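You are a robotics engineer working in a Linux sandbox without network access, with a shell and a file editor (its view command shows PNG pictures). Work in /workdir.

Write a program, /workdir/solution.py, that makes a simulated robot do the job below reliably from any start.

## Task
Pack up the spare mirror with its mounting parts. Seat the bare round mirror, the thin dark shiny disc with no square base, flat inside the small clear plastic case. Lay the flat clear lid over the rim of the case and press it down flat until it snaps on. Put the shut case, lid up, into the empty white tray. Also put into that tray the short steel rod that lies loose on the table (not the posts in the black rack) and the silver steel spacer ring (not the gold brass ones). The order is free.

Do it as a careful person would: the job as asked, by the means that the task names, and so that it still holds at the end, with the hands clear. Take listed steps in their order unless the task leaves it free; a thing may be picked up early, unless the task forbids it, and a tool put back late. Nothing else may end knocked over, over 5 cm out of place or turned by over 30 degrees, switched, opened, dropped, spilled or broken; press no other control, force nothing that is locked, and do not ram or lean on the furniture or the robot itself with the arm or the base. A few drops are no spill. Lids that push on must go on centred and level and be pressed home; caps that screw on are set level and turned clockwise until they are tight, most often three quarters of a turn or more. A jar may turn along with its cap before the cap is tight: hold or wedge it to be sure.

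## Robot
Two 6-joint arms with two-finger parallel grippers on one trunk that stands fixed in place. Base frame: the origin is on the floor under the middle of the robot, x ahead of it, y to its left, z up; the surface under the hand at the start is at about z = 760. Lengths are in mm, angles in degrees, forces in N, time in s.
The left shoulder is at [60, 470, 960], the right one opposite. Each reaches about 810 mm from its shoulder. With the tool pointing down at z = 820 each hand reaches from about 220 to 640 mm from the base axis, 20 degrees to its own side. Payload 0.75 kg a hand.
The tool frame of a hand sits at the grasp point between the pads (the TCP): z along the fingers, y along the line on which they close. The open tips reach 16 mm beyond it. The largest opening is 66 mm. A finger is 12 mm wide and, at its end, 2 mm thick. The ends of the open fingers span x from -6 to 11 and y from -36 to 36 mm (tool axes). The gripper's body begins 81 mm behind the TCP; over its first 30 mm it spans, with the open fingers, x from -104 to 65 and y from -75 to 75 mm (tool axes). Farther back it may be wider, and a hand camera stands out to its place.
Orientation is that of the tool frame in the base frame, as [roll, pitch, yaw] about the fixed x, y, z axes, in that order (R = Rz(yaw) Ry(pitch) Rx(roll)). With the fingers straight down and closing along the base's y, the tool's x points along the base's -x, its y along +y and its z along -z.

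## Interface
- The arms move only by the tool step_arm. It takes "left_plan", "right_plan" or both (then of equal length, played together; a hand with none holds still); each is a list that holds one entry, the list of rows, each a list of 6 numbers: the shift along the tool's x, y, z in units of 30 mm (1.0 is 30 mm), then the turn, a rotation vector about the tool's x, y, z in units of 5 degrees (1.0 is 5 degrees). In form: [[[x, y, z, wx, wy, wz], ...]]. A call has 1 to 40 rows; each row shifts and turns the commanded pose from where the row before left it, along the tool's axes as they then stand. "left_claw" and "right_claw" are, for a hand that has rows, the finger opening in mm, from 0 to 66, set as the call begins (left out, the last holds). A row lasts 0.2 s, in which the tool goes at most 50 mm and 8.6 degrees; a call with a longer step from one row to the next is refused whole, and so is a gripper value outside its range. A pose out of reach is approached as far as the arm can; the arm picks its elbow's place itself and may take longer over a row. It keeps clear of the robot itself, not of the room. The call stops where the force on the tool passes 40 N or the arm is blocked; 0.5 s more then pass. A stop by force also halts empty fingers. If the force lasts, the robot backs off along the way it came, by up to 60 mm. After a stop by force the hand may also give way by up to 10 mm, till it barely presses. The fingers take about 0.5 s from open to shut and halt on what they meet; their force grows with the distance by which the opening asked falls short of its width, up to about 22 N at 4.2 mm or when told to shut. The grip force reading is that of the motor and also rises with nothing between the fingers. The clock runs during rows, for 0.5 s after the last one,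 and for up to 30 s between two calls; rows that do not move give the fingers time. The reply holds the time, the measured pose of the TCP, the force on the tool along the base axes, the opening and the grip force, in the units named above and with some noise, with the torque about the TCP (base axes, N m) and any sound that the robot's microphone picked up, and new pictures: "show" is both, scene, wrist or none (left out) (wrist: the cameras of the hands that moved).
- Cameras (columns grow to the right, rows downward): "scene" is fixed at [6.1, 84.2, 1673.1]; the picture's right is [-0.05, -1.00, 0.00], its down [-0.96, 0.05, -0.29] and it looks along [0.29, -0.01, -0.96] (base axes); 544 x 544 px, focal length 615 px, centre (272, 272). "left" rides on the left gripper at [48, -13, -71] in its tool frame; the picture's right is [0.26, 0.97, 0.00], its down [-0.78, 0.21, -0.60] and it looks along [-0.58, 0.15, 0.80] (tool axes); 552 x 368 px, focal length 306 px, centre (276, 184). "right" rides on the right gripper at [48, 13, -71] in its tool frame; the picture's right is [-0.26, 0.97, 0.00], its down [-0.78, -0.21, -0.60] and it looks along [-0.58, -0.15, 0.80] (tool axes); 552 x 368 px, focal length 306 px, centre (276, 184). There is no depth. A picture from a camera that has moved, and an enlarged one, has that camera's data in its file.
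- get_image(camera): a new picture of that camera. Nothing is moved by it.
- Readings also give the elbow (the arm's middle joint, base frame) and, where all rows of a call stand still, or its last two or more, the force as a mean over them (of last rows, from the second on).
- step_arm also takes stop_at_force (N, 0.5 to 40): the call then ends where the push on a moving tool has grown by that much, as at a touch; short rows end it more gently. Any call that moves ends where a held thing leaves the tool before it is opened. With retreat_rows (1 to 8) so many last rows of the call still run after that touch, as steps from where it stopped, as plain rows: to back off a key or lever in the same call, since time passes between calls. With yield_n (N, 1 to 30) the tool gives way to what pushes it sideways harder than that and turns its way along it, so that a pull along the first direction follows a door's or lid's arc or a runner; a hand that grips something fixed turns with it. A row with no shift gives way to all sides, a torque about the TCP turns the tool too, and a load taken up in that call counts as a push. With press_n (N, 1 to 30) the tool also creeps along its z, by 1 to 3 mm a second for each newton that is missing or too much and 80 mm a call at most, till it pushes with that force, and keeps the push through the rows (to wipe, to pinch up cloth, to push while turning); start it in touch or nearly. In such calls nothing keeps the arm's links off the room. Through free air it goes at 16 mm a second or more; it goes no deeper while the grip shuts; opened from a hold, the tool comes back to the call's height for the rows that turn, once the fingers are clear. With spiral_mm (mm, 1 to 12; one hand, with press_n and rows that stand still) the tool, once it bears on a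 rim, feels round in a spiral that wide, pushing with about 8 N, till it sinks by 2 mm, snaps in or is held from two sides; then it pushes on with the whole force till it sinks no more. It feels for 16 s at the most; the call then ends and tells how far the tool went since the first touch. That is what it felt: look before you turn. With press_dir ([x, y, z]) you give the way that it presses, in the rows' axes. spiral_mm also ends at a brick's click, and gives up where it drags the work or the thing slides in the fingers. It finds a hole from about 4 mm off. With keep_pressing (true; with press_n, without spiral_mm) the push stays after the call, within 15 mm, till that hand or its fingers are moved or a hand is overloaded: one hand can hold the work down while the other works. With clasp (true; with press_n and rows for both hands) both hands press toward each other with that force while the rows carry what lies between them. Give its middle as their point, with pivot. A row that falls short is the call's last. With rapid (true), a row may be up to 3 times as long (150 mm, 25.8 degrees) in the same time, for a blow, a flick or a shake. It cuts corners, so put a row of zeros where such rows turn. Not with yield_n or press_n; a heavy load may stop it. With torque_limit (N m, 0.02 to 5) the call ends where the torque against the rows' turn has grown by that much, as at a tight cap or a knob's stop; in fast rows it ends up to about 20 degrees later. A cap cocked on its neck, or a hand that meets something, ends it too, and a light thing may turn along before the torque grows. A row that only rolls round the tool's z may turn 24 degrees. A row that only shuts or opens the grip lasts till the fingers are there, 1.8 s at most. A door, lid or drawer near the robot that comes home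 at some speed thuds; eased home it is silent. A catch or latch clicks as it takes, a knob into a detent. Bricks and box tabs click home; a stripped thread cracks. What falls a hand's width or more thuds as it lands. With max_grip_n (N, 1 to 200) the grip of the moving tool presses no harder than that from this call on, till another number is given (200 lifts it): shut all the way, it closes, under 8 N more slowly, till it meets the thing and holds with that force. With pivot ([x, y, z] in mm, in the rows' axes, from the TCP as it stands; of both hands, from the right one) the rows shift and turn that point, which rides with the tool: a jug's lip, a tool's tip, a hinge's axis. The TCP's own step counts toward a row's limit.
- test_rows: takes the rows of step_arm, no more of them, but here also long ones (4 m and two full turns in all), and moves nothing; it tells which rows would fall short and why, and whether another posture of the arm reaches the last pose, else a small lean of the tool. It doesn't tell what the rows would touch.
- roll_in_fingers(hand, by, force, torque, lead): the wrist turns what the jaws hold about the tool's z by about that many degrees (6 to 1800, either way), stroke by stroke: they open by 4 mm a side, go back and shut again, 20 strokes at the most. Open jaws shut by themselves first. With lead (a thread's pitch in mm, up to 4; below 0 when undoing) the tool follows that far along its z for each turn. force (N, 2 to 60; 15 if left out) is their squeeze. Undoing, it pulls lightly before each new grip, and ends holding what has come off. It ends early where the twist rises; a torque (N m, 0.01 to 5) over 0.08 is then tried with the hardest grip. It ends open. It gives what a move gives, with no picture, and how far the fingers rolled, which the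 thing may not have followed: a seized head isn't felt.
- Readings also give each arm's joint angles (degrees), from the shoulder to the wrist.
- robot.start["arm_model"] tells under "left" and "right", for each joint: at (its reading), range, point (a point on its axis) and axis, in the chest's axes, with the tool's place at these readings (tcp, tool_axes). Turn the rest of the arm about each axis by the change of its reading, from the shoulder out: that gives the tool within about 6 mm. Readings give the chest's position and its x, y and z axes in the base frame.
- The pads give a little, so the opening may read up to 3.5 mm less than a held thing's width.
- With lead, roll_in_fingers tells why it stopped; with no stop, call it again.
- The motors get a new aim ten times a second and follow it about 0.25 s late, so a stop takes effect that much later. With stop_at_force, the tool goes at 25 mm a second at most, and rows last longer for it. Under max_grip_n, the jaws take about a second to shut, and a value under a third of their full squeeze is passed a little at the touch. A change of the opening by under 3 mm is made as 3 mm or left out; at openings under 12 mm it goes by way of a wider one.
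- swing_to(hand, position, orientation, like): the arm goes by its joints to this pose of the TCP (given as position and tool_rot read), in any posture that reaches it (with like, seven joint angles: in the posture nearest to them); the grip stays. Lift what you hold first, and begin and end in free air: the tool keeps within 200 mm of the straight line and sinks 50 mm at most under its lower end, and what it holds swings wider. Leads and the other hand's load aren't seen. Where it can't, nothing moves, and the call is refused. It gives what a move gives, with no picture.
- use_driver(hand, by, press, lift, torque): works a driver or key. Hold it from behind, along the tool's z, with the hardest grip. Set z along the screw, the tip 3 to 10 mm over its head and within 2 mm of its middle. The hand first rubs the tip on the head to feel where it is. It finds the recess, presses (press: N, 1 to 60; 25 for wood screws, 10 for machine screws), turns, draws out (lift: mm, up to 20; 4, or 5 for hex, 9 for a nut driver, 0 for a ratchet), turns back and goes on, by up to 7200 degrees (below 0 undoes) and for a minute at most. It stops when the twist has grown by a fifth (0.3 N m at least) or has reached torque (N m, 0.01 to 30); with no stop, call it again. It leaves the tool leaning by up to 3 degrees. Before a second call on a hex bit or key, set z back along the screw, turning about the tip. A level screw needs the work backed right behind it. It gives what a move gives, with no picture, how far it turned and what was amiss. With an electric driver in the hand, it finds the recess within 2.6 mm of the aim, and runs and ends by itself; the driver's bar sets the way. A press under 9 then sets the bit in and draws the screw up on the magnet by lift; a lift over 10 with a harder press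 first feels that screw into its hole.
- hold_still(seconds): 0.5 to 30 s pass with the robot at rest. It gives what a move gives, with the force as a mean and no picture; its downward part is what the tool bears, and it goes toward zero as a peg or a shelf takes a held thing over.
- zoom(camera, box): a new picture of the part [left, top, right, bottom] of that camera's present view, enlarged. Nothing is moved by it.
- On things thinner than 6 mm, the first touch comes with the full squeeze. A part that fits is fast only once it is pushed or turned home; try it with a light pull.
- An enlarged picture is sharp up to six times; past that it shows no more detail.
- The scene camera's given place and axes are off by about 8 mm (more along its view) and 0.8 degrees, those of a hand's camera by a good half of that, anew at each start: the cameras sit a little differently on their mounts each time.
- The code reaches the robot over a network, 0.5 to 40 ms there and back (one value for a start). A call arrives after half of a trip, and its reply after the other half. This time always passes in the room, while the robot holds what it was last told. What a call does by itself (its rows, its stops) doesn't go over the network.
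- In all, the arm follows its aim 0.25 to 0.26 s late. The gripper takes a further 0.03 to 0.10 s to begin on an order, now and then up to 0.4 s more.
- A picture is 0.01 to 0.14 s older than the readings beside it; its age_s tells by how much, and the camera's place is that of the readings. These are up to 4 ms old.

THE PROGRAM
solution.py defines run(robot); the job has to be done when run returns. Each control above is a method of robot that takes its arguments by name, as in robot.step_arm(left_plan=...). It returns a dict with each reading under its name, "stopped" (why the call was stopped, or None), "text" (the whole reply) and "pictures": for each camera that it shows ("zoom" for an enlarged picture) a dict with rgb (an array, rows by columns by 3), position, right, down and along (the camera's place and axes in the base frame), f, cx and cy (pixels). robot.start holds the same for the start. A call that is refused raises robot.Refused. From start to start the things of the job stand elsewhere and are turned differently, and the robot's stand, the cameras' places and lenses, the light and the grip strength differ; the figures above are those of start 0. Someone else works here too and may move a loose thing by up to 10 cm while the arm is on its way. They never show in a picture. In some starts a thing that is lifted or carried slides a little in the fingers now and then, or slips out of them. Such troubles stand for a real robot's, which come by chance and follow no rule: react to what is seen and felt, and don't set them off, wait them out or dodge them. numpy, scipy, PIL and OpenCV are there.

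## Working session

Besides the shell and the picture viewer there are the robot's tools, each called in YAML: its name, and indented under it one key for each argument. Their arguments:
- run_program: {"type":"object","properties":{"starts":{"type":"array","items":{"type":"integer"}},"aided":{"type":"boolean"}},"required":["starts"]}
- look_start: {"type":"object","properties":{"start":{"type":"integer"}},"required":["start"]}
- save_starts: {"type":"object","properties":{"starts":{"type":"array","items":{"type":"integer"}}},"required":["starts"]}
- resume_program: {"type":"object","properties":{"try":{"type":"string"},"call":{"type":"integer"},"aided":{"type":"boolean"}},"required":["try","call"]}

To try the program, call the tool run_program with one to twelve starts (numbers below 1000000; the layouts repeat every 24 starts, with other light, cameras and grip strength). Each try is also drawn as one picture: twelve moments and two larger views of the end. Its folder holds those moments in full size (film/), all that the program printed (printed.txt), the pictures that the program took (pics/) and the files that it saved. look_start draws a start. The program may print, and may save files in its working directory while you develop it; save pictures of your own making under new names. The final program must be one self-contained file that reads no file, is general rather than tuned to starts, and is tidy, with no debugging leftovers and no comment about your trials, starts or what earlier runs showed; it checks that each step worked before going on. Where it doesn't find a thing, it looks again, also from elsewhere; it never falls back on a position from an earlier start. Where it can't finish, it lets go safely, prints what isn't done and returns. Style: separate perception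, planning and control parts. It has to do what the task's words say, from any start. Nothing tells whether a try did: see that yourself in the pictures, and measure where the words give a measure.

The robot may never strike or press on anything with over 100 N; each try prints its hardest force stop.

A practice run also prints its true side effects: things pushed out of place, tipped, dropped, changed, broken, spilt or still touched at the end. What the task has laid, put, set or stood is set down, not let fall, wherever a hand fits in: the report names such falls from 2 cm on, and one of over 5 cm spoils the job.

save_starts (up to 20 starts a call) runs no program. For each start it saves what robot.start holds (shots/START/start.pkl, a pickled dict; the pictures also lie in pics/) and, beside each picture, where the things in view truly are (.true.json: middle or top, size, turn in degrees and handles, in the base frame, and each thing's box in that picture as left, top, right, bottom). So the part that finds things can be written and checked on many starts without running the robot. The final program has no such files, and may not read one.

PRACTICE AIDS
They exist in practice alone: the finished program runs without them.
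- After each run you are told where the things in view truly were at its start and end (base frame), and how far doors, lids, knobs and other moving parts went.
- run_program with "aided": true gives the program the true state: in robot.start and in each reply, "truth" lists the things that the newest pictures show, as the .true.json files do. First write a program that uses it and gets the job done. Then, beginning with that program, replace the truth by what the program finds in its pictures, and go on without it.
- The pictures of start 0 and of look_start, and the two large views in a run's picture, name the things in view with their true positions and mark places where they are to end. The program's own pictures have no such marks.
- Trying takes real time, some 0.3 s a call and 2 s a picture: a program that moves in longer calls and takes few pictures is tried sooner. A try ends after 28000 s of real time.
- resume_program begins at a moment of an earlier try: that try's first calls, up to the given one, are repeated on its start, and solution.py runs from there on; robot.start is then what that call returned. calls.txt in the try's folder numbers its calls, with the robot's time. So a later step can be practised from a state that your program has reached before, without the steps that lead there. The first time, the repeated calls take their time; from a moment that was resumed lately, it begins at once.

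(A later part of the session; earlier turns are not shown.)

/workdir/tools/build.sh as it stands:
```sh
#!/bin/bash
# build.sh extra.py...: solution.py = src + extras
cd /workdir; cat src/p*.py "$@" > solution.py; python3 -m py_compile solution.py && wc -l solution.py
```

View /workdir/v/a.png

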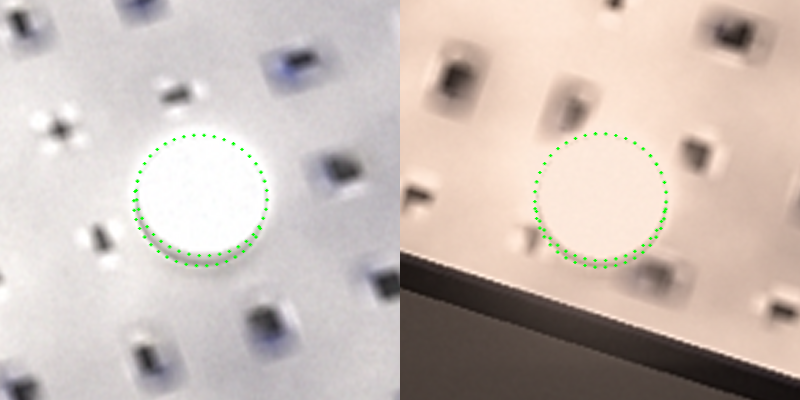

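```bash
cd /workdir && rm -rf runs/022_* runs/023_* runs/024_* && tools/build.sh exp/dev.py
```

```text
2055 solution.py
```

run_program:
  starts: [132,140,142,131,139,124,120,121,122,123,125,126]

```text
start 132: the program ran to its end; ended at 273 s after 171 calls; force stops 0; side effects: none; picture: runs/030_start132/film.png
truly, at the start (base frame, mm): round mirror middle [222.0, 127.0, 763.0], turned -2.0 degrees; edge case top [279.0, 22.0, 764.0], turned -172.0 degrees; clear optics case middle [279.0, 22.0, 771.0], turned -172.0 degrees; drying tray top [265.0, 345.0, 761.0], turned 5.0 degrees; steel post middle [414.0, 204.0, 766.0], turned 173.0 degrees; drying tray middle [265.0, 345.0, 769.0], turned 5.0 degrees; steel spacer middle [319.0, 120.0, 765.0], turned -164.0 degrees; optics case lid middle [350.0, -90.0, 763.0], turned -90.0 degrees; lid middle [535.0, 435.0, 943.0], turned -90.0 degrees; long optical post middle [510.0, 30.0, 803.0], turned -90.0 degrees; short optical post middle [510.0, -10.0, 791.0], turned -90.0 degrees; deionised water bottle middle [535.0, 435.0, 854.0], turned -90.0 degrees; post rack middle [510.0, -30.0, 773.0], turned -90.0 degrees; thumbscrew middle [508.0, 137.0, 775.0], turned -90.0 degrees; thumbscrew middle [532.0, 114.0, 775.0], turned -90.0 degrees; screw tray middle [520.0, 150.0, 771.0], turned -90.0 degrees
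truly, at the end (base frame, mm): round mirror middle [232.0, 334.0, 771.0], turned 179.0 degrees; edge case top [237.0, 340.0, 768.0], turned 95.0 degrees; clear optics case middle [237.0, 340.0, 775.0], turned 95.0 degrees; drying tray top [265.0, 345.0, 761.0], turned 5.0 degrees; steel post middle [296.0, 367.0, 770.0], turned 95.0 degrees; drying tray middle [265.0, 345.0, 769.0], turned 5.0 degrees; steel spacer middle [290.0, 331.0, 769.0], turned -159.0 degrees; optics case lid middle [237.0, 340.0, 787.0], turned 95.0 degrees; deionised water bottle middle [535.0, 435.0, 854.0], turned -90.0 degrees; hex key middle [485.0, -490.0, 762.0], turned -90.0 degrees; waveplate lever middle [564.0, -378.0, 854.0], turned to -0.0 degrees (shut 0.0, open 46.0); cured mirror middle [483.0, -350.0, 768.0], turned -98.0 degrees; filter wheel middle [584.0, -568.0, 845.0], turned to 0.0 degrees (shut 0.0, open 270.0); beam shutter middle [560.0, -642.0, 865.0], slid to 0.0 (shut 0.0, open 25.0); lab beaker middle [535.0, 340.0, 807.0], turned -90.0 degrees; lid middle [520.0, 260.0, 810.0], turned -90.0 degrees
truly, parts that move: waveplate lever turns from 0 (shut) to 46 (open) degrees: -0 at the start, -0 to -0 on the way, -0 at the end; upper mirror knob turns from 0 (shut) to 120 (open) degrees: 0 at the start, 0 to 0 on the way, 0 at the end; lower mirror knob turns from 0 (shut) to 120 (open) degrees: 0 at the start, 0 to 0 on the way, 0 at the end; filter wheel turns from 0 (shut) to 270 (open) degrees: 0 at the start, 0 to 0 on the way, 0 at the end; beam shutter slides from 0 (shut) to 25 (open) mm: 0 at the start, 0 to 0 on the way, 0 at the end
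#66 no arm can move the mirror
#171 the job is done
calls 171 pics 60 cpu 16

start 140: the program ran to its end; ended at 286 s after 183 calls; force stops 0; side effects: none; picture: runs/030_start140/film.png
truly, at the start (base frame, mm): round mirror middle [256.0, -92.0, 763.0], turned -144.0 degrees; edge case top [372.0, -35.0, 764.0], turned -17.0 degrees; clear optics case middle [372.0, -35.0, 771.0], turned -17.0 degrees; drying tray top [386.0, 259.0, 761.0], turned 55.0 degrees; steel post middle [309.0, 100.0, 766.0], turned 58.0 degrees; drying tray middle [386.0, 259.0, 769.0], turned 55.0 degrees; steel spacer middle [287.0, 7.0, 765.0], turned -7.0 degrees; lid middle [535.0, 335.0, 943.0], turned -90.0 degrees; lid middle [520.0, 160.0, 810.0], turned -90.0 degrees; deionised water bottle middle [535.0, 335.0, 854.0], turned -90.0 degrees; lab beaker middle [535.0, 240.0, 807.0], turned -90.0 degrees; optics case lid middle [350.0, -190.0, 763.0], turned -90.0 degrees; crystal jar middle [520.0, 160.0, 786.0], turned -90.0 degrees; long optical post middle [510.0, -70.0, 803.0], turned -90.0 degrees; short optical post middle [510.0, -110.0, 791.0], turned -90.0 degrees; thumbscrew middle [508.0, 83.0, 775.0], turned -90.0 degrees
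truly, at the end (base frame, mm): round mirror middle [403.0, 280.0, 771.0], turned -45.0 degrees; edge case top [403.0, 280.0, 768.0], turned -35.0 degrees; clear optics case middle [403.0, 280.0, 775.0], turned -35.0 degrees; drying tray top [386.0, 259.0, 761.0], turned 55.0 degrees; steel post middle [345.0, 249.0, 770.0], turned 145.0 degrees; drying tray middle [386.0, 259.0, 769.0], turned 55.0 degrees; steel spacer middle [382.0, 224.0, 769.0], turned 48.0 degrees; cured mirror middle [483.0, -450.0, 768.0], turned -98.0 degrees; waveplate lever middle [564.0, -478.0, 854.0], turned to -0.0 degrees (shut 0.0, open 46.0); hex key middle [485.0, -590.0, 762.0], turned -90.0 degrees; optics case lid middle [403.0, 280.0, 787.0], turned 145.0 degrees; deionised water bottle middle [535.0, 335.0, 854.0], turned -90.0 degrees; lower mirror knob middle [541.0, -258.0, 828.0], turned to 0.0 degrees (shut 0.0, open 120.0); filter wheel middle [584.0, -668.0, 845.0], turned to 0.0 degrees (shut 0.0, open 270.0); lab beaker middle [535.0, 240.0, 807.0], turned -90.0 degrees
truly, parts that move: upper mirror knob turns from 0 (shut) to 120 (open) degrees: 0 at the start, 0 to 0 on the way, 0 at the end; waveplate lever turns from 0 (shut) to 46 (open) degrees: -0 at the start, -0 to -0 on the way, -0 at the end; lower mirror knob turns from 0 (shut) to 120 (open) degrees: 0 at the start, 0 to 0 on the way, 0 at the end; filter wheel turns from 0 (shut) to 270 (open) degrees: 0 at the start, 0 to 0 on the way, 0 at the end
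#36 the mirror is not where it was
#183 the job is done
calls 183 pics 61 cpu 16

start 142: the program ran to its end; ended at 182 s after 411 calls; force stops 0; side effects: none; picture: runs/030_start142/film.png
truly, at the start (base frame, mm): round mirror middle [247.0, -49.0, 763.0], turned 132.0 degrees; edge case top [434.0, 21.0, 764.0], turned 50.0 degrees; clear optics case middle [434.0, 21.0, 771.0], turned 50.0 degrees; drying tray top [383.0, 333.0, 761.0], turned -178.0 degrees; steel post middle [314.0, 66.0, 766.0], turned 41.0 degrees; drying tray middle [383.0, 333.0, 769.0], turned -178.0 degrees; steel spacer middle [335.0, 211.0, 765.0], turned -97.0 degrees; lid middle [535.0, 435.0, 943.0], turned -90.0 degrees; optics case lid middle [350.0, -90.0, 763.0], turned -90.0 degrees; long optical post middle [510.0, 30.0, 803.0], turned -90.0 degrees; short optical post middle [510.0, -10.0, 791.0], turned -90.0 degrees; deionised water bottle middle [535.0, 435.0, 854.0], turned -90.0 degrees; post rack middle [510.0, -30.0, 773.0], turned -90.0 degrees; lab beaker middle [535.0, 340.0, 807.0], turned -90.0 degrees; lid middle [520.0, 260.0, 810.0], turned -90.0 degrees; lower mirror knob middle [541.0, -158.0, 828.0], turned to 0.0 degrees (shut 0.0, open 120.0)
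truly, at the end (base frame, mm): round mirror middle [247.0, -49.0, 763.0], turned 132.0 degrees; edge case top [434.0, 21.0, 764.0], turned 50.0 degrees; clear optics case middle [434.0, 21.0, 771.0], turned 50.0 degrees; drying tray top [383.0, 333.0, 761.0], turned -178.0 degrees; steel post middle [314.0, 66.0, 766.0], turned 41.0 degrees; drying tray middle [383.0, 333.0, 769.0], turned -178.0 degrees; steel spacer middle [335.0, 211.0, 765.0], turned -97.0 degrees; long optical post middle [510.0, 30.0, 803.0], turned -90.0 degrees; short optical post middle [510.0, -10.0, 791.0], turned -90.0 degrees; post rack middle [510.0, -30.0, 773.0], turned -90.0 degrees; optics case lid middle [350.0, -90.0, 763.0], turned -90.0 degrees; thumbscrew middle [532.0, 114.0, 775.0], turned -90.0 degrees; thumbscrew middle [508.0, 137.0, 775.0], turned -90.0 degrees; screw tray middle [520.0, 150.0, 771.0], turned -90.0 degrees; freshly glued glass cube middle [590.0, 70.0, 775.0], turned -105.0 degrees; freshly glued mirror middle [600.0, 0.0, 768.0], turned -80.0 degrees
truly, parts that move: lower mirror knob turns from 0 (shut) to 120 (open) degrees: 0 at the start, 0 to 0 on the way, 0 at the end; waveplate lever turns from 0 (shut) to 46 (open) degrees: -0 at the start, -0 to -0 on the way, -0 at the end; upper mirror knob turns from 0 (shut) to 120 (open) degrees: 0 at the start, 0 to 0 on the way, 0 at the end
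0.  20. 900.]
#204 the left arm cannot reach [420.  20. 806.]
#204 the left arm cannot reach [420.  20. 900.]
#213 the left arm cannot reach [420.  20. 806.]
#213 the left arm cannot reach [420.  20. 900.]
#222 the left arm cannot reach [420.  20. 806.]
#222 the left arm cannot reach [420.  20. 900.]
#231 the left arm cannot reach [420.  20. 806.]
#231 the left arm cannot reach [420.  20. 900.]
#240 the left arm cannot reach [420.  20. 806.]
#240 the left arm cannot reach [420.  20. 900.]
#249 the left arm cannot reach [420.  20. 806.]
#249 the left arm cannot reach [420.  20. 900.]
#258 the left arm cannot reach [420.  20. 806.]
#258 the left arm cannot reach [420.  20. 900.]
#267 the left arm cannot reach [420.  20. 806.]
#267 the left arm cannot reach [420.  20. 900.]
#276 the left arm cannot reach [420.  20. 806.]
#276 the left arm cannot reach [420.  20. 900.]
#285 the left arm cannot reach [420.  20. 806.]
#285 the left arm cannot reach [420.  20. 900.]
#294 the left arm cannot reach [420.  20. 806.]
#294 the left arm cannot reach [420.  20. 900.]
#303 the left arm cannot reach [420.  20. 806.]
#303 the left arm cannot reach [420.  20. 900.]
#312 the left arm cannot reach [420.  20. 806.]
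#312 the left arm cannot reach [420.  20. 900.]
#321 the left arm cannot reach [420.  20. 806.]
#321 the left arm cannot reach [420.  20. 900.]
#330 the left arm cannot reach [420.  20. 806.]
#330 the left arm cannot reach [420.  20. 900.]
#339 the left arm cannot reach [420.  20. 806.]
#339 the left arm cannot reach [420.  20. 900.]
#348 the left arm cannot reach [420.  20. 806.]
#348 the left arm cannot reach [420.  20. 900.]
#357 the left arm cannot reach [420.  20. 806.]
#357 the left arm cannot reach [420.  20. 900.]
#366 the left arm cannot reach [420.  20. 806.]
#366 the left arm cannot reach [420.  20. 900.]
#375 the left arm cannot reach [420.  20. 806.]
#375 the left arm cannot reach [420.  20. 900.]
#384 the left arm cannot reach [420.  20. 806.]
#384 the left arm cannot reach [420.  20. 900.]
#393 the left arm cannot reach [420.  20. 806.]
#393 the left arm cannot reach [420.  20. 900.]
#402 the left arm cannot reach [420.  20. 806.]
#402 the left arm cannot reach [420.  20. 900.]
#411 the left arm cannot reach [420.  20. 806.]
#411 the left arm cannot reach [420.  20. 900.]
#411 the mirror is not in the case; the lid is not snapped on; the case is not in the tray; the spacer ring is not in the tray; the rod is not in the tray
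calls 411 pics 407 cpu 182

start 131: the program ran to its end; ended at 278 s after 182 calls; force stops 0; side effects: none; picture: runs/030_start131/film.png
truly, at the start (base frame, mm): round mirror middle [254.0, -101.0, 763.0], turned 4.0 degrees; edge case top [418.0, -21.0, 764.0], turned -49.0 degrees; clear optics case middle [418.0, -21.0, 771.0], turned -49.0 degrees; drying tray top [322.0, 294.0, 761.0], turned -8.0 degrees; steel post middle [417.0, 99.0, 766.0], turned 138.0 degrees; drying tray middle [322.0, 294.0, 769.0], turned -8.0 degrees; steel spacer middle [218.0, 17.0, 765.0], turned -73.0 degrees; lid middle [535.0, 385.0, 943.0], turned -90.0 degrees; lid middle [520.0, 210.0, 810.0], turned -90.0 degrees; optics case lid middle [350.0, -140.0, 763.0], turned -90.0 degrees; deionised water bottle middle [535.0, 385.0, 854.0], turned -90.0 degrees; lab beaker middle [535.0, 290.0, 807.0], turned -90.0 degrees; crystal jar middle [520.0, 210.0, 786.0], turned -90.0 degrees; long optical post middle [510.0, -20.0, 803.0], turned -90.0 degrees; upper mirror knob middle [517.0, -232.0, 862.0], turned to 0.0 degrees (shut 0.0, open 120.0); short optical post middle [510.0, -60.0, 791.0], turned -90.0 degrees
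truly, at the end (base frame, mm): round mirror middle [294.0, 297.0, 771.0], turned 175.0 degrees; edge case top [295.0, 298.0, 768.0], turned 81.0 degrees; clear optics case middle [295.0, 298.0, 775.0], turned 81.0 degrees; drying tray top [322.0, 294.0, 761.0], turned -8.0 degrees; steel post middle [351.0, 272.0, 770.0], turned 82.0 degrees; drying tray middle [322.0, 294.0, 769.0], turned -8.0 degrees; steel spacer middle [364.0, 306.0, 769.0], turned -82.0 degrees; lid middle [535.0, 385.0, 943.0], turned -90.0 degrees; optics case lid middle [295.0, 298.0, 787.0], turned -99.0 degrees; deionised water bottle middle [535.0, 385.0, 854.0], turned -90.0 degrees; waveplate lever middle [564.0, -428.0, 854.0], turned to -0.0 degrees (shut 0.0, open 46.0); cured mirror middle [483.0, -400.0, 768.0], turned -98.0 degrees; hex key middle [485.0, -540.0, 762.0], turned -90.0 degrees; upper mirror knob middle [517.0, -232.0, 862.0], turned to 0.0 degrees (shut 0.0, open 120.0); filter wheel middle [584.0, -618.0, 845.0], turned to 0.0 degrees (shut 0.0, open 270.0); lab beaker middle [535.0, 290.0, 807.0], turned -90.0 degrees
truly, parts that move: upper mirror knob turns from 0 (shut) to 120 (open) degrees: 0 at the start, 0 to 0 on the way, 0 at the end; lower mirror knob turns from 0 (shut) to 120 (open) degrees: 0 at the start, 0 to 0 on the way, 0 at the end; filter wheel turns from 0 (shut) to 270 (open) degrees: 0 at the start, 0 to 0 on the way, 0 at the end; beam shutter slides from 0 (shut) to 25 (open) mm: 0 at the start, 0 to 0 on the way, 0 at the end; waveplate lever turns from 0 (shut) to 46 (open) degrees: -0 at the start, -0 to -0 on the way, -0 at the end
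#182 the job is done
calls 182 pics 52 cpu 16

start 139: the program ran to its end; ended at 314 s after 186 calls; force stops 0; side effects: none; picture: runs/030_start139/film.png
truly, at the start (base frame, mm): round mirror middle [245.0, -4.0, 763.0], turned 109.0 degrees; edge case top [425.0, -8.0, 764.0], turned 178.0 degrees; clear optics case middle [425.0, -8.0, 771.0], turned 178.0 degrees; drying tray top [368.0, 225.0, 761.0], turned 175.0 degrees; steel post middle [411.0, 60.0, 766.0], turned 108.0 degrees; drying tray middle [368.0, 225.0, 769.0], turned 175.0 degrees; steel spacer middle [314.0, 10.0, 765.0], turned 46.0 degrees; lid middle [535.0, 385.0, 943.0], turned -90.0 degrees; deionised water bottle middle [535.0, 385.0, 854.0], turned -90.0 degrees; lab beaker middle [535.0, 290.0, 807.0], turned -90.0 degrees; lid middle [520.0, 210.0, 810.0], turned -90.0 degrees; crystal jar middle [520.0, 210.0, 786.0], turned -90.0 degrees; thumbscrew middle [508.0, 133.0, 775.0], turned -90.0 degrees; optics case lid middle [350.0, -140.0, 763.0], turned -90.0 degrees; acrylic cleaner dish middle [621.0, 263.0, 772.0], turned -90.0 degrees; thumbscrew middle [532.0, 110.0, 775.0], turned -90.0 degrees
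truly, at the end (base frame, mm): round mirror middle [342.0, 231.0, 771.0], turned -168.0 degrees; edge case top [341.0, 232.0, 768.0], turned -95.0 degrees; clear optics case middle [341.0, 232.0, 775.0], turned -95.0 degrees; drying tray top [368.0, 225.0, 761.0], turned 175.0 degrees; steel post middle [401.0, 234.0, 770.0], turned 84.0 degrees; drying tray middle [368.0, 225.0, 769.0], turned 175.0 degrees; steel spacer middle [406.0, 197.0, 769.0], turned -80.0 degrees; waveplate lever middle [564.0, -428.0, 854.0], turned to -0.0 degrees (shut 0.0, open 46.0); cured mirror middle [483.0, -400.0, 768.0], turned -98.0 degrees; hex key middle [485.0, -540.0, 762.0], turned -90.0 degrees; deionised water bottle middle [535.0, 385.0, 854.0], turned -90.0 degrees; optics case lid middle [341.0, 232.0, 787.0], turned -95.0 degrees; filter wheel middle [584.0, -618.0, 845.0], turned to 0.0 degrees (shut 0.0, open 270.0); lab beaker middle [535.0, 290.0, 807.0], turned -90.0 degrees; lid middle [520.0, 210.0, 810.0], turned -90.0 degrees; crystal jar middle [520.0, 210.0, 786.0], turned -90.0 degrees
truly, parts that move: upper mirror knob turns from 0 (shut) to 120 (open) degrees: 0 at the start, 0 to 0 on the way, 0 at the end; lower mirror knob turns from 0 (shut) to 120 (open) degrees: 0 at the start, 0 to 0 on the way, 0 at the end; waveplate lever turns from 0 (shut) to 46 (open) degrees: -0 at the start, -0 to -0 on the way, -0 at the end; filter wheel turns from 0 (shut) to 270 (open) degrees: 0 at the start, 0 to 0 on the way, 0 at the end
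#186 the job is done
calls 186 pics 51 cpu 14

start 124: the program ran to its end; ended at 273 s after 176 calls; force stops 0; side effects: none; picture: runs/030_start124/film.png
truly, at the start (base frame, mm): round mirror middle [225.0, -63.0, 763.0], turned -105.0 degrees; edge case top [378.0, -26.0, 764.0], turned -163.0 degrees; clear optics case middle [378.0, -26.0, 771.0], turned -163.0 degrees; drying tray top [393.0, 250.0, 761.0], turned 12.0 degrees; steel post middle [293.0, 143.0, 766.0], turned -174.0 degrees; drying tray middle [393.0, 250.0, 769.0], turned 12.0 degrees; steel spacer middle [391.0, 133.0, 765.0], turned -174.0 degrees; optics case lid middle [350.0, -140.0, 763.0], turned -90.0 degrees; long optical post middle [510.0, -20.0, 803.0], turned -90.0 degrees; short optical post middle [510.0, -60.0, 791.0], turned -90.0 degrees; upper mirror knob middle [517.0, -232.0, 862.0], turned to 0.0 degrees (shut 0.0, open 120.0); post rack middle [510.0, -80.0, 773.0], turned -90.0 degrees; lid middle [535.0, 385.0, 943.0], turned -90.0 degrees; lower mirror knob middle [541.0, -208.0, 828.0], turned to 0.0 degrees (shut 0.0, open 120.0); lid middle [520.0, 210.0, 810.0], turned -90.0 degrees; thumbscrew middle [508.0, 87.0, 775.0], turned -90.0 degrees
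truly, at the end (base frame, mm): round mirror middle [365.0, 244.0, 771.0], turned -93.0 degrees; edge case top [366.0, 245.0, 768.0], turned 102.0 degrees; clear optics case middle [366.0, 245.0, 775.0], turned 102.0 degrees; drying tray top [393.0, 250.0, 761.0], turned 12.0 degrees; steel post middle [430.0, 233.0, 770.0], turned -78.0 degrees; drying tray middle [393.0, 250.0, 769.0], turned 12.0 degrees; steel spacer middle [413.0, 272.0, 769.0], turned 139.0 degrees; waveplate lever middle [564.0, -429.0, 854.0], turned to -0.0 degrees (shut 0.0, open 46.0); deionised water bottle middle [535.0, 385.0, 854.0], turned -90.0 degrees; cured mirror middle [483.0, -400.0, 768.0], turned -98.0 degrees; hex key middle [485.0, -540.0, 762.0], turned -90.0 degrees; upper mirror knob middle [517.0, -232.0, 862.0], turned to 0.0 degrees (shut 0.0, open 120.0); optics case lid middle [366.0, 245.0, 787.0], turned 101.0 degrees; filter wheel middle [584.0, -618.0, 845.0], turned to 0.0 degrees (shut 0.0, open 270.0); lab beaker middle [535.0, 290.0, 807.0], turned -90.0 degrees; beam shutter middle [560.0, -692.0, 865.0], slid to 0.0 (shut 0.0, open 25.0)
truly, parts that move: upper mirror knob turns from 0 (shut) to 120 (open) degrees: 0 at the start, 0 to 0 on the way, 0 at the end; lower mirror knob turns from 0 (shut) to 120 (open) degrees: 0 at the start, 0 to 0 on the way, 0 at the end; waveplate lever turns from 0 (shut) to 46 (open) degrees: -0 at the start, -0 to -0 on the way, -0 at the end; filter wheel turns from 0 (shut) to 270 (open) degrees: 0 at the start, 0 to 0 on the way, 0 at the end; beam shutter slides from 0 (shut) to 25 (open) mm: 0 at the start, 0 to 0 on the way, 0 at the end
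#176 the job is done
calls 176 pics 52 cpu 15

start 120: the program ran to its end; ended at 242 s after 161 calls; force stops 0; side effects: none; picture: runs/030_start120/film.png
truly, at the start (base frame, mm): round mirror middle [259.0, -66.0, 763.0], turned -166.0 degrees; edge case top [337.0, 15.0, 764.0], turned -5.0 degrees; clear optics case middle [337.0, 15.0, 771.0], turned -5.0 degrees; drying tray top [353.0, 292.0, 761.0], turned -177.0 degrees; steel post middle [357.0, 162.0, 766.0], turned 91.0 degrees; drying tray middle [353.0, 292.0, 769.0], turned -177.0 degrees; steel spacer middle [225.0, 101.0, 765.0], turned -66.0 degrees; lid middle [535.0, 385.0, 943.0], turned -90.0 degrees; optics case lid middle [350.0, -140.0, 763.0], turned -90.0 degrees; deionised water bottle middle [535.0, 385.0, 854.0], turned -90.0 degrees; long optical post middle [510.0, -20.0, 803.0], turned -90.0 degrees; short optical post middle [510.0, -60.0, 791.0], turned -90.0 degrees; lab beaker middle [535.0, 290.0, 807.0], turned -90.0 degrees; post rack middle [510.0, -80.0, 773.0], turned -90.0 degrees; lid middle [520.0, 210.0, 810.0], turned -90.0 degrees; lower mirror knob middle [541.0, -208.0, 828.0], turned to 0.0 degrees (shut 0.0, open 120.0)
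truly, at the end (base frame, mm): round mirror middle [326.0, 291.0, 771.0], turned -165.0 degrees; edge case top [325.0, 292.0, 768.0], turned -88.0 degrees; clear optics case middle [325.0, 292.0, 775.0], turned -88.0 degrees; drying tray top [353.0, 292.0, 761.0], turned -177.0 degrees; steel post middle [385.0, 269.0, 770.0], turned 93.0 degrees; drying tray middle [353.0, 292.0, 769.0], turned -177.0 degrees; steel spacer middle [377.0, 311.0, 769.0], turned -69.0 degrees; lid middle [535.0, 385.0, 943.0], turned -90.0 degrees; waveplate lever middle [564.0, -428.0, 854.0], turned to -0.0 degrees (shut 0.0, open 46.0); optics case lid middle [325.0, 292.0, 787.0], turned 92.0 degrees; cured mirror middle [483.0, -400.0, 768.0], turned -98.0 degrees; deionised water bottle middle [535.0, 385.0, 854.0], turned -90.0 degrees; hex key middle [485.0, -540.0, 762.0], turned -90.0 degrees; upper mirror knob middle [517.0, -232.0, 862.0], turned to 0.0 degrees (shut 0.0, open 120.0); filter wheel middle [584.0, -618.0, 845.0], turned to 0.0 degrees (shut 0.0, open 270.0); beam shutter middle [560.0, -692.0, 865.0], slid to 0.0 (shut 0.0, open 25.0)
truly, parts that move: lower mirror knob turns from 0 (shut) to 120 (open) degrees: 0 at the start, 0 to 0 on the way, 0 at the end; upper mirror knob turns from 0 (shut) to 120 (open) degrees: 0 at the start, 0 to 0 on the way, 0 at the end; waveplate lever turns from 0 (shut) to 46 (open) degrees: -0 at the start, -0 to -0 on the way, -0 at the end; filter wheel turns from 0 (shut) to 270 (open) degrees: 0 at the start, 0 to 0 on the way, 0 at the end; beam shutter slides from 0 (shut) to 25 (open) mm: 0 at the start, 0 to 0 on the way, 0 at the end
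#161 the job is done
calls 161 pics 47 cpu 13

start 121: the program ran to its end; ended at 288 s after 194 calls; force stops 0; side effects: none; picture: runs/030_start121/film.png
truly, at the start (base frame, mm): round mirror middle [229.0, -42.0, 763.0], turned 43.0 degrees; edge case top [318.0, -22.0, 764.0], turned -25.0 degrees; clear optics case middle [318.0, -22.0, 771.0], turned -25.0 degrees; drying tray top [281.0, 209.0, 761.0], turned -121.0 degrees; steel post middle [416.0, 19.0, 766.0], turned -70.0 degrees; drying tray middle [281.0, 209.0, 769.0], turned -121.0 degrees; steel spacer middle [340.0, 49.0, 765.0], turned 122.0 degrees; lid middle [535.0, 385.0, 943.0], turned -90.0 degrees; deionised water bottle middle [535.0, 385.0, 854.0], turned -90.0 degrees; optics case lid middle [350.0, -140.0, 763.0], turned -90.0 degrees; upper mirror knob middle [517.0, -232.0, 862.0], turned to 0.0 degrees (shut 0.0, open 120.0); lab beaker middle [535.0, 290.0, 807.0], turned -90.0 degrees; lid middle [520.0, 210.0, 810.0], turned -90.0 degrees; long optical post middle [510.0, -20.0, 803.0], turned -90.0 degrees; short optical post middle [510.0, -60.0, 791.0], turned -90.0 degrees; lower mirror knob middle [541.0, -208.0, 828.0], turned to 0.0 degrees (shut 0.0, open 120.0)
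truly, at the end (base frame, mm): round mirror middle [268.0, 185.0, 771.0], turned 101.0 degrees; edge case top [267.0, 186.0, 768.0], turned -31.0 degrees; clear optics case middle [267.0, 186.0, 775.0], turned -31.0 degrees; drying tray top [281.0, 209.0, 761.0], turned -121.0 degrees; steel post middle [317.0, 226.0, 770.0], turned -31.0 degrees; drying tray middle [281.0, 209.0, 769.0], turned -121.0 degrees; steel spacer middle [288.0, 252.0, 769.0], turned 151.0 degrees; lid middle [535.0, 385.0, 943.0], turned -90.0 degrees; deionised water bottle middle [535.0, 385.0, 854.0], turned -90.0 degrees; waveplate lever middle [564.0, -429.0, 854.0], turned to -0.0 degrees (shut 0.0, open 46.0); cured mirror middle [483.0, -400.0, 768.0], turned -98.0 degrees; hex key middle [485.0, -540.0, 762.0], turned -90.0 degrees; upper mirror knob middle [517.0, -232.0, 862.0], turned to 0.0 degrees (shut 0.0, open 120.0); filter wheel middle [584.0, -618.0, 845.0], turned to 0.0 degrees (shut 0.0, open 270.0); beam shutter middle [560.0, -692.0, 865.0], slid to 0.0 (shut 0.0, open 25.0); lab beaker middle [535.0, 290.0, 807.0], turned -90.0 degrees
truly, parts that move: upper mirror knob turns from 0 (shut) to 120 (open) degrees: 0 at the start, 0 to 0 on the way, 0 at the end; lower mirror knob turns from 0 (shut) to 120 (open) degrees: 0 at the start, 0 to 0 on the way, 0 at the end; filter wheel turns from 0 (shut) to 270 (open) degrees: 0 at the start, 0 to 0 on the way, 0 at the end; waveplate lever turns from 0 (shut) to 46 (open) degrees: -0 at the start, -0 to -0 on the way, -0 at the end; beam shutter slides from 0 (shut) to 25 (open) mm: 0 at the start, 0 to 0 on the way, 0 at the end
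#18 the mirror is not where it was
#194 the job is done
calls 194 pics 62 cpu 17

start 122: the program ran to its end; ended at 343 s after 208 calls; force stops 0; side effects: none; picture: runs/030_start122/film.png
truly, at the start (base frame, mm): round mirror middle [229.0, -107.0, 763.0], turned -37.0 degrees; edge case top [339.0, 78.0, 764.0], turned -126.0 degrees; clear optics case middle [339.0, 78.0, 771.0], turned -126.0 degrees; drying tray top [392.0, 219.0, 761.0], turned 86.0 degrees; steel post middle [448.0, -49.0, 766.0], turned -60.0 degrees; drying tray middle [392.0, 219.0, 769.0], turned 86.0 degrees; steel spacer middle [278.0, 3.0, 765.0], turned 41.0 degrees; lid middle [535.0, 385.0, 943.0], turned -90.0 degrees; optics case lid middle [350.0, -140.0, 763.0], turned -90.0 degrees; lid middle [520.0, 210.0, 810.0], turned -90.0 degrees; upper mirror knob middle [517.0, -232.0, 862.0], turned to 0.0 degrees (shut 0.0, open 120.0); deionised water bottle middle [535.0, 385.0, 854.0], turned -90.0 degrees; lab beaker middle [535.0, 290.0, 807.0], turned -90.0 degrees; crystal jar middle [520.0, 210.0, 786.0], turned -90.0 degrees; long optical post middle [510.0, -20.0, 803.0], turned -90.0 degrees; short optical post middle [510.0, -60.0, 791.0], turned -90.0 degrees
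truly, at the end (base frame, mm): round mirror middle [396.0, 246.0, 771.0], turned -131.0 degrees; edge case top [395.0, 247.0, 768.0], turned 176.0 degrees; clear optics case middle [395.0, 247.0, 775.0], turned 176.0 degrees; drying tray top [392.0, 219.0, 761.0], turned 86.0 degrees; steel post middle [413.0, 185.0, 770.0], turned -4.0 degrees; drying tray middle [392.0, 219.0, 769.0], turned 86.0 degrees; steel spacer middle [373.0, 180.0, 769.0], turned 98.0 degrees; waveplate lever middle [564.0, -429.0, 854.0], turned to -0.0 degrees (shut 0.0, open 46.0); cured mirror middle [483.0, -400.0, 768.0], turned -98.0 degrees; deionised water bottle middle [535.0, 385.0, 854.0], turned -90.0 degrees; hex key middle [485.0, -540.0, 762.0], turned -90.0 degrees; upper mirror knob middle [517.0, -232.0, 862.0], turned to 0.0 degrees (shut 0.0, open 120.0); optics case lid middle [395.0, 247.0, 787.0], turned 175.0 degrees; filter wheel middle [584.0, -618.0, 845.0], turned to 0.0 degrees (shut 0.0, open 270.0); lab beaker middle [535.0, 290.0, 807.0], turned -90.0 degrees; lower mirror knob middle [541.0, -208.0, 828.0], turned to 0.0 degrees (shut 0.0, open 120.0)
truly, parts that move: upper mirror knob turns from 0 (shut) to 120 (open) degrees: 0 at the start, 0 to 0 on the way, 0 at the end; lower mirror knob turns from 0 (shut) to 120 (open) degrees: 0 at the start, 0 to 0 on the way, 0 at the end; waveplate lever turns from 0 (shut) to 46 (open) degrees: -0 at the start, -0 to -0 on the way, -0 at the end; filter wheel turns from 0 (shut) to 270 (open) degrees: 0 at the start, 0 to 0 on the way, 0 at the end
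#208 the job is done
calls 208 pics 59 cpu 18

start 123: the program ran to its end; ended at 266 s after 167 calls; force stops 0; side effects: none; picture: runs/030_start123/film.png
truly, at the start (base frame, mm): round mirror middle [258.0, -41.0, 763.0], turned 148.0 degrees; edge case top [386.0, -26.0, 764.0], turned -102.0 degrees; clear optics case middle [386.0, -26.0, 771.0], turned -102.0 degrees; drying tray top [327.0, 306.0, 761.0], turned 64.0 degrees; steel post middle [456.0, 186.0, 766.0], turned 174.0 degrees; drying tray middle [327.0, 306.0, 769.0], turned 64.0 degrees; steel spacer middle [349.0, 55.0, 765.0], turned 172.0 degrees; lid middle [535.0, 385.0, 943.0], turned -90.0 degrees; long optical post middle [510.0, -20.0, 803.0], turned -90.0 degrees; optics case lid middle [350.0, -140.0, 763.0], turned -90.0 degrees; short optical post middle [510.0, -60.0, 791.0], turned -90.0 degrees; deionised water bottle middle [535.0, 385.0, 854.0], turned -90.0 degrees; post rack middle [510.0, -80.0, 773.0], turned -90.0 degrees; thumbscrew middle [508.0, 87.0, 775.0], turned -90.0 degrees; thumbscrew middle [532.0, 64.0, 775.0], turned -90.0 degrees; lab beaker middle [535.0, 290.0, 807.0], turned -90.0 degrees
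truly, at the end (base frame, mm): round mirror middle [339.0, 332.0, 771.0], turned 138.0 degrees; edge case top [338.0, 332.0, 768.0], turned 155.0 degrees; clear optics case middle [338.0, 332.0, 775.0], turned 155.0 degrees; drying tray top [327.0, 306.0, 761.0], turned 65.0 degrees; steel post middle [329.0, 270.0, 770.0], turned 154.0 degrees; drying tray middle [327.0, 306.0, 769.0], turned 65.0 degrees; steel spacer middle [293.0, 278.0, 769.0], turned -108.0 degrees; lid middle [535.0, 385.0, 943.0], turned -90.0 degrees; optics case lid middle [338.0, 332.0, 787.0], turned 155.0 degrees; deionised water bottle middle [535.0, 385.0, 854.0], turned -90.0 degrees; waveplate lever middle [564.0, -429.0, 854.0], turned to -0.0 degrees (shut 0.0, open 46.0); cured mirror middle [483.0, -400.0, 768.0], turned -98.0 degrees; hex key middle [485.0, -540.0, 762.0], turned -90.0 degrees; filter wheel middle [584.0, -618.0, 845.0], turned to 0.0 degrees (shut 0.0, open 270.0); lab beaker middle [535.0, 290.0, 807.0], turned -90.0 degrees; lower mirror knob middle [541.0, -208.0, 828.0], turned to 0.0 degrees (shut 0.0, open 120.0)
truly, parts that move: upper mirror knob turns from 0 (shut) to 120 (open) degrees: 0 at the start, 0 to 0 on the way, 0 at the end; lower mirror knob turns from 0 (shut) to 120 (open) degrees: 0 at the start, 0 to 0 on the way, 0 at the end; waveplate lever turns from 0 (shut) to 46 (open) degrees: -0 at the start, -0 to -0 on the way, -0 at the end; filter wheel turns from 0 (shut) to 270 (open) degrees: 0 at the start, 0 to 0 on the way, 0 at the end
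#167 the job is done
calls 167 pics 52 cpu 15

start 125: the program ran to its end; ended at 292 s after 194 calls; force stops 0; side effects: none; picture: runs/030_start125/film.png
truly, at the start (base frame, mm): round mirror middle [317.0, -63.0, 763.0], turned 11.0 degrees; edge case top [404.0, -46.0, 764.0], turned 67.0 degrees; clear optics case middle [404.0, -46.0, 771.0], turned 67.0 degrees; drying tray top [362.0, 221.0, 761.0], turned 158.0 degrees; steel post middle [352.0, 60.0, 766.0], turned -100.0 degrees; drying tray middle [362.0, 221.0, 769.0], turned 158.0 degrees; steel spacer middle [280.0, 62.0, 765.0], turned 27.0 degrees; lid middle [535.0, 385.0, 943.0], turned -90.0 degrees; deionised water bottle middle [535.0, 385.0, 854.0], turned -90.0 degrees; lid middle [520.0, 210.0, 810.0], turned -90.0 degrees; optics case lid middle [350.0, -140.0, 763.0], turned -90.0 degrees; lab beaker middle [535.0, 290.0, 807.0], turned -90.0 degrees; upper mirror knob middle [517.0, -232.0, 862.0], turned to 0.0 degrees (shut 0.0, open 120.0); long optical post middle [510.0, -20.0, 803.0], turned -90.0 degrees; crystal jar middle [520.0, 210.0, 786.0], turned -90.0 degrees; short optical post middle [510.0, -60.0, 791.0], turned -90.0 degrees
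truly, at the end (base frame, mm): round mirror middle [334.0, 231.0, 771.0], turned 169.0 degrees; edge case top [335.0, 231.0, 768.0], turned 68.0 degrees; clear optics case middle [335.0, 231.0, 775.0], turned 68.0 degrees; drying tray top [362.0, 221.0, 761.0], turned 158.0 degrees; steel post middle [397.0, 225.0, 770.0], turned -112.0 degrees; drying tray middle [362.0, 221.0, 769.0], turned 158.0 degrees; steel spacer middle [392.0, 190.0, 769.0], turned 95.0 degrees; waveplate lever middle [564.0, -429.0, 854.0], turned to -0.0 degrees (shut 0.0, open 46.0); deionised water bottle middle [535.0, 385.0, 854.0], turned -90.0 degrees; cured mirror middle [483.0, -400.0, 768.0], turned -98.0 degrees; hex key middle [485.0, -540.0, 762.0], turned -90.0 degrees; upper mirror knob middle [517.0, -232.0, 862.0], turned to 0.0 degrees (shut 0.0, open 120.0); optics case lid middle [335.0, 231.0, 787.0], turned -112.0 degrees; filter wheel middle [584.0, -618.0, 845.0], turned to 0.0 degrees (shut 0.0, open 270.0); lab beaker middle [535.0, 290.0, 807.0], turned -90.0 degrees; lower mirror knob middle [541.0, -208.0, 828.0], turned to 0.0 degrees (shut 0.0, open 120.0)
truly, parts that move: upper mirror knob turns from 0 (shut) to 120 (open) degrees: 0 at the start, 0 to 0 on the way, 0 at the end; lower mirror knob turns from 0 (shut) to 120 (open) degrees: 0 at the start, 0 to 0 on the way, 0 at the end; waveplate lever turns from 0 (shut) to 46 (open) degrees: -0 at the start, -0 to -0 on the way, -0 at the end; filter wheel turns from 0 (shut) to 270 (open) degrees: 0 at the start, 0 to 0 on the way, 0 at the end
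#41 the mirror is not where it was
#194 the job is done
calls 194 pics 64 cpu 18

start 126: the program ran to its end; ended at 292 s after 187 calls; force stops 0; side effects: none; picture: runs/030_start126/film.png
truly, at the start (base frame, mm): round mirror middle [293.0, -100.0, 763.0], turned 147.0 degrees; edge case top [424.0, -81.0, 764.0], turned -93.0 degrees; clear optics case middle [424.0, -81.0, 771.0], turned -93.0 degrees; drying tray top [380.0, 182.0, 761.0], turned 168.0 degrees; steel post middle [357.0, 80.0, 766.0], turned 104.0 degrees; drying tray middle [380.0, 182.0, 769.0], turned 168.0 degrees; steel spacer middle [291.0, 23.0, 765.0], turned 114.0 degrees; lid middle [520.0, 210.0, 810.0], turned -90.0 degrees; lid middle [535.0, 385.0, 943.0], turned -90.0 degrees; crystal jar middle [520.0, 210.0, 786.0], turned -90.0 degrees; thumbscrew middle [508.0, 133.0, 775.0], turned -90.0 degrees; lab beaker middle [535.0, 290.0, 807.0], turned -90.0 degrees; thumbscrew middle [508.0, 87.0, 775.0], turned -90.0 degrees; screw tray middle [520.0, 100.0, 771.0], turned -90.0 degrees; thumbscrew middle [532.0, 110.0, 775.0], turned -90.0 degrees; thumbscrew middle [532.0, 64.0, 775.0], turned -90.0 degrees
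truly, at the end (base frame, mm): round mirror middle [359.0, 191.0, 771.0], turned 5.0 degrees; edge case top [354.0, 188.0, 768.0], turned -102.0 degrees; clear optics case middle [354.0, 188.0, 775.0], turned -102.0 degrees; drying tray top [380.0, 182.0, 761.0], turned 168.0 degrees; steel post middle [418.0, 202.0, 770.0], turned 78.0 degrees; drying tray middle [380.0, 182.0, 769.0], turned 168.0 degrees; steel spacer middle [414.0, 152.0, 769.0], turned -168.0 degrees; waveplate lever middle [564.0, -429.0, 854.0], turned to -0.0 degrees (shut 0.0, open 46.0); deionised water bottle middle [535.0, 385.0, 854.0], turned -90.0 degrees; cured mirror middle [483.0, -400.0, 768.0], turned -98.0 degrees; hex key middle [485.0, -540.0, 762.0], turned -90.0 degrees; upper mirror knob middle [517.0, -232.0, 862.0], turned to 0.0 degrees (shut 0.0, open 120.0); filter wheel middle [584.0, -618.0, 845.0], turned to 0.0 degrees (shut 0.0, open 270.0); lab beaker middle [535.0, 290.0, 807.0], turned -90.0 degrees; optics case lid middle [354.0, 188.0, 787.0], turned -102.0 degrees; lower mirror knob middle [541.0, -208.0, 828.0], turned to 0.0 degrees (shut 0.0, open 120.0)
truly, parts that move: upper mirror knob turns from 0 (shut) to 120 (open) degrees: 0 at the start, 0 to 0 on the way, 0 at the end; lower mirror knob turns from 0 (shut) to 120 (open) degrees: 0 at the start, 0 to 0 on the way, 0 at the end; filter wheel turns from 0 (shut) to 270 (open) degrees: 0 at the start, 0 to 0 on the way, 0 at the end; beam shutter slides from 0 (shut) to 25 (open) mm: 0 at the start, 0 to 0 on the way, 0 at the end; waveplate lever turns from 0 (shut) to 46 (open) degrees: -0 at the start, -0 to -0 on the way, -0 at the end
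#16 the case is not where it was
#187 the job is done
calls 187 pics 60 cpu 17
```

```bash
cd /workdir && head -24 runs/030_start142/trace.txt | cut -c1-170; echo; sed -n '1,70p' runs/030_start132/trace.txt | grep -E "PLAN|!!|spot|sees" | cut -c1-170
```

```text
#11   spot tray: (377.5,341.1,760.0 y2.8 t0.0) s0.99
#11   spot case: (431.3,29.2,760.0 y51.0 t0.0) s1.00
#11   spot lid: (348.1,-82.4,760.0 y90.6 t0.0) s1.00
#11   spot rod: (310.6,73.1,760.0 y131.8 t0.0) s1.00
#11   spot spacer ring: (330.4,218.3,760.0 y0.0 t0.0) s1.00
#11   spot mirror: (244.6,-42.4,760.0 y0.0 t0.0) s0.98
#11 PLAN case -> None left cost 13.9
#15   l sees case: (431.2,29.4,760.0 y51.1 t0.0) moved 0.3 s1.00 v1.00 hand (420.1,20.5,798.1 y51.1 t0.6) 
#15 PLAN case -> None left cost 19.3
#15 !! the left arm cannot reach [420.  20. 806.]
#15 !! the left arm cannot reach [420.  20. 900.]
#24   spot tray: (377.4,341.3,760.0 y2.5 t0.0) s0.86
#24   spot case: NO
#24   spot lid: (348.1,-82.4,760.0 y90.6 t0.0) s1.00
#24   spot rod: (310.6,73.1,760.0 y131.8 t0.0) s1.00
#24   spot spacer ring: NO
#24   spot mirror: (244.7,-42.4,760.0 y0.0 t0.0) s0.98
#24 !! the left arm cannot reach [420.  20. 806.]
#24 !! the left arm cannot reach [420.  20. 900.]
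#33   spot tray: (377.4,341.3,760.1 y2.5 t0.0) s0.85
#33   spot case: NO
#33   spot lid: (348.1,-82.4,760.0 y90.6 t0.0) s1.00
#33   spot rod: (310.6,73.1,760.0 y131.8 t0.0) s1.00
#33   spot spacer ring: NO

#9   spot tray: (260.8,352.3,760.0 y4.1 t0.0) s0.91
#9   spot case: (270.2,28.0,760.0 y6.6 t0.0) s1.00
#9   spot lid: (339.5,-84.7,760.0 y89.2 t0.0) s0.99
#9   spot rod: (407.5,208.5,760.0 y81.9 t0.0) s1.00
#9   spot spacer ring: (311.5,125.7,760.0 y0.0 t0.0) s1.00
#9   spot mirror: NO
#13   spot mirror: NO
#15   spot mirror: NO
#17   spot mirror: (257.9,14.2,764.0 y0.0 t0.0) s0.83
#17 PLAN spacer ring -> tray left cost 0.0
#23   l sees spacer ring: (311.5,125.6,760.0 y0.0 t0.0) moved 0.1 s0.97 v1.00 hand (311.0,128.0,803.6 y0.3 t0.5) 
#25   l sees spacer ring: (311.4,125.6,759.9 y0.0 t0.0) moved 0.1 s0.98 v1.00 hand (310.7,124.7,776.4 y-0.5 t0.4) 
#33   l sees tray: (260.8,352.3,760.0 y4.1 t0.0) kept 0.0 s0.91 v0.69 hand (229.0,305.6,808.1 y4.0 t1.2) UNLOCATED
#44   l sees spacer ring: (285.4,337.0,763.8 y4.4 t0.0) moved 0.5 s0.79 v1.00 hand (286.1,336.0,809.1 y4.9 t0.5) 
#44 PLAN rod -> tray left cost 1.7
#46   l sees rod: (407.5,208.7,760.0 y82.1 t0.0) moved 0.2 s0.93 v1.00 hand (406.1,205.2,799.6 y81.7 t0.9) 
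#48   l sees rod: (407.4,208.6,759.9 y82.1 t0.0) moved 0.2 s0.92 v1.00 hand (406.0,208.1,775.8 y82.0 t0.3) 
#56   l sees tray: (260.8,352.3,760.0 y4.1 t0.0) kept 0.0 s0.91 v0.69 hand (327.7,366.7,805.2 y4.1 t1.1) 
#66   l sees rod: (292.1,373.2,763.8 y7.1 t0.0) moved 4.5 s1.00 v1.00 hand (286.3,375.4,809.1 y4.0 t0.8) 
#66 !! no arm can move the mirror
#76   spot tray: (260.7,352.3,760.0 y4.1 t0.0) s0.88
#76   spot case: (270.3,28.0,760.0 y6.6 t0.0) s1.00
#76   spot lid: (339.5,-84.7,760.0 y89.2 t0.0) s1.00
#76   spot rod: (291.9,373.8,763.8 y5.0 t0.0) s1.00
#76   spot spacer ring: (285.4,337.5,763.8 y4.4 t0.0) s0.93
#76   spot mirror: NO
#78   spot mirror: (214.6,134.4,760.0 y0.0 t0.0) s0.99
#78 PLAN mirror -> case left cost 3.1
#80   l sees mirror: (213.9,134.3,760.0 y0.0 t0.0) moved 0.7 s0.91 v1.00 hand (214.8,133.6,807.0 y-0.1 t0.3) 
#82   l sees mirror: (213.4,134.0,760.0 y0.0 t0.0) moved 0.6 s0.80 v1.00 hand (214.2,135.4,768.6 y0.1 t0.4) 
#91   l sees case: (269.9,28.3,760.1 y6.7 t0.0) moved 0.5 s0.99 v0.62 hand (269.5,30.2,798.4 y-83.0 t0.1) 
#101   l sees mirror: (270.0,27.7,764.0 y-83.0 t0.0) moved 0.3 s0.94 v1.00 hand (269.8,28.1,805.6 y-83.3 t0.1) 
#101 PLAN lid -> case right cost 1.4
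#105   r sees lid: (339.5,-84.9,760.0 y89.2 t0.0) moved 0.2 s0.96 v1.00 hand (340.9,-112.8,800.5 y89.3 t1.5) 
#107   r sees lid: (339.4,-85.0,759.9 y89.3 t0.0) moved 0.1 s0.96 v1.00 hand (339.6,-93.0,769.7 y88.9 t0.4) 
#115   r sees case: (270.0,28.2,760.1 y6.6 t0.0) moved 0.1 s0.95 v0.34 hand (308.4,-28.6,802.1 y6.7 t0.5) 
```

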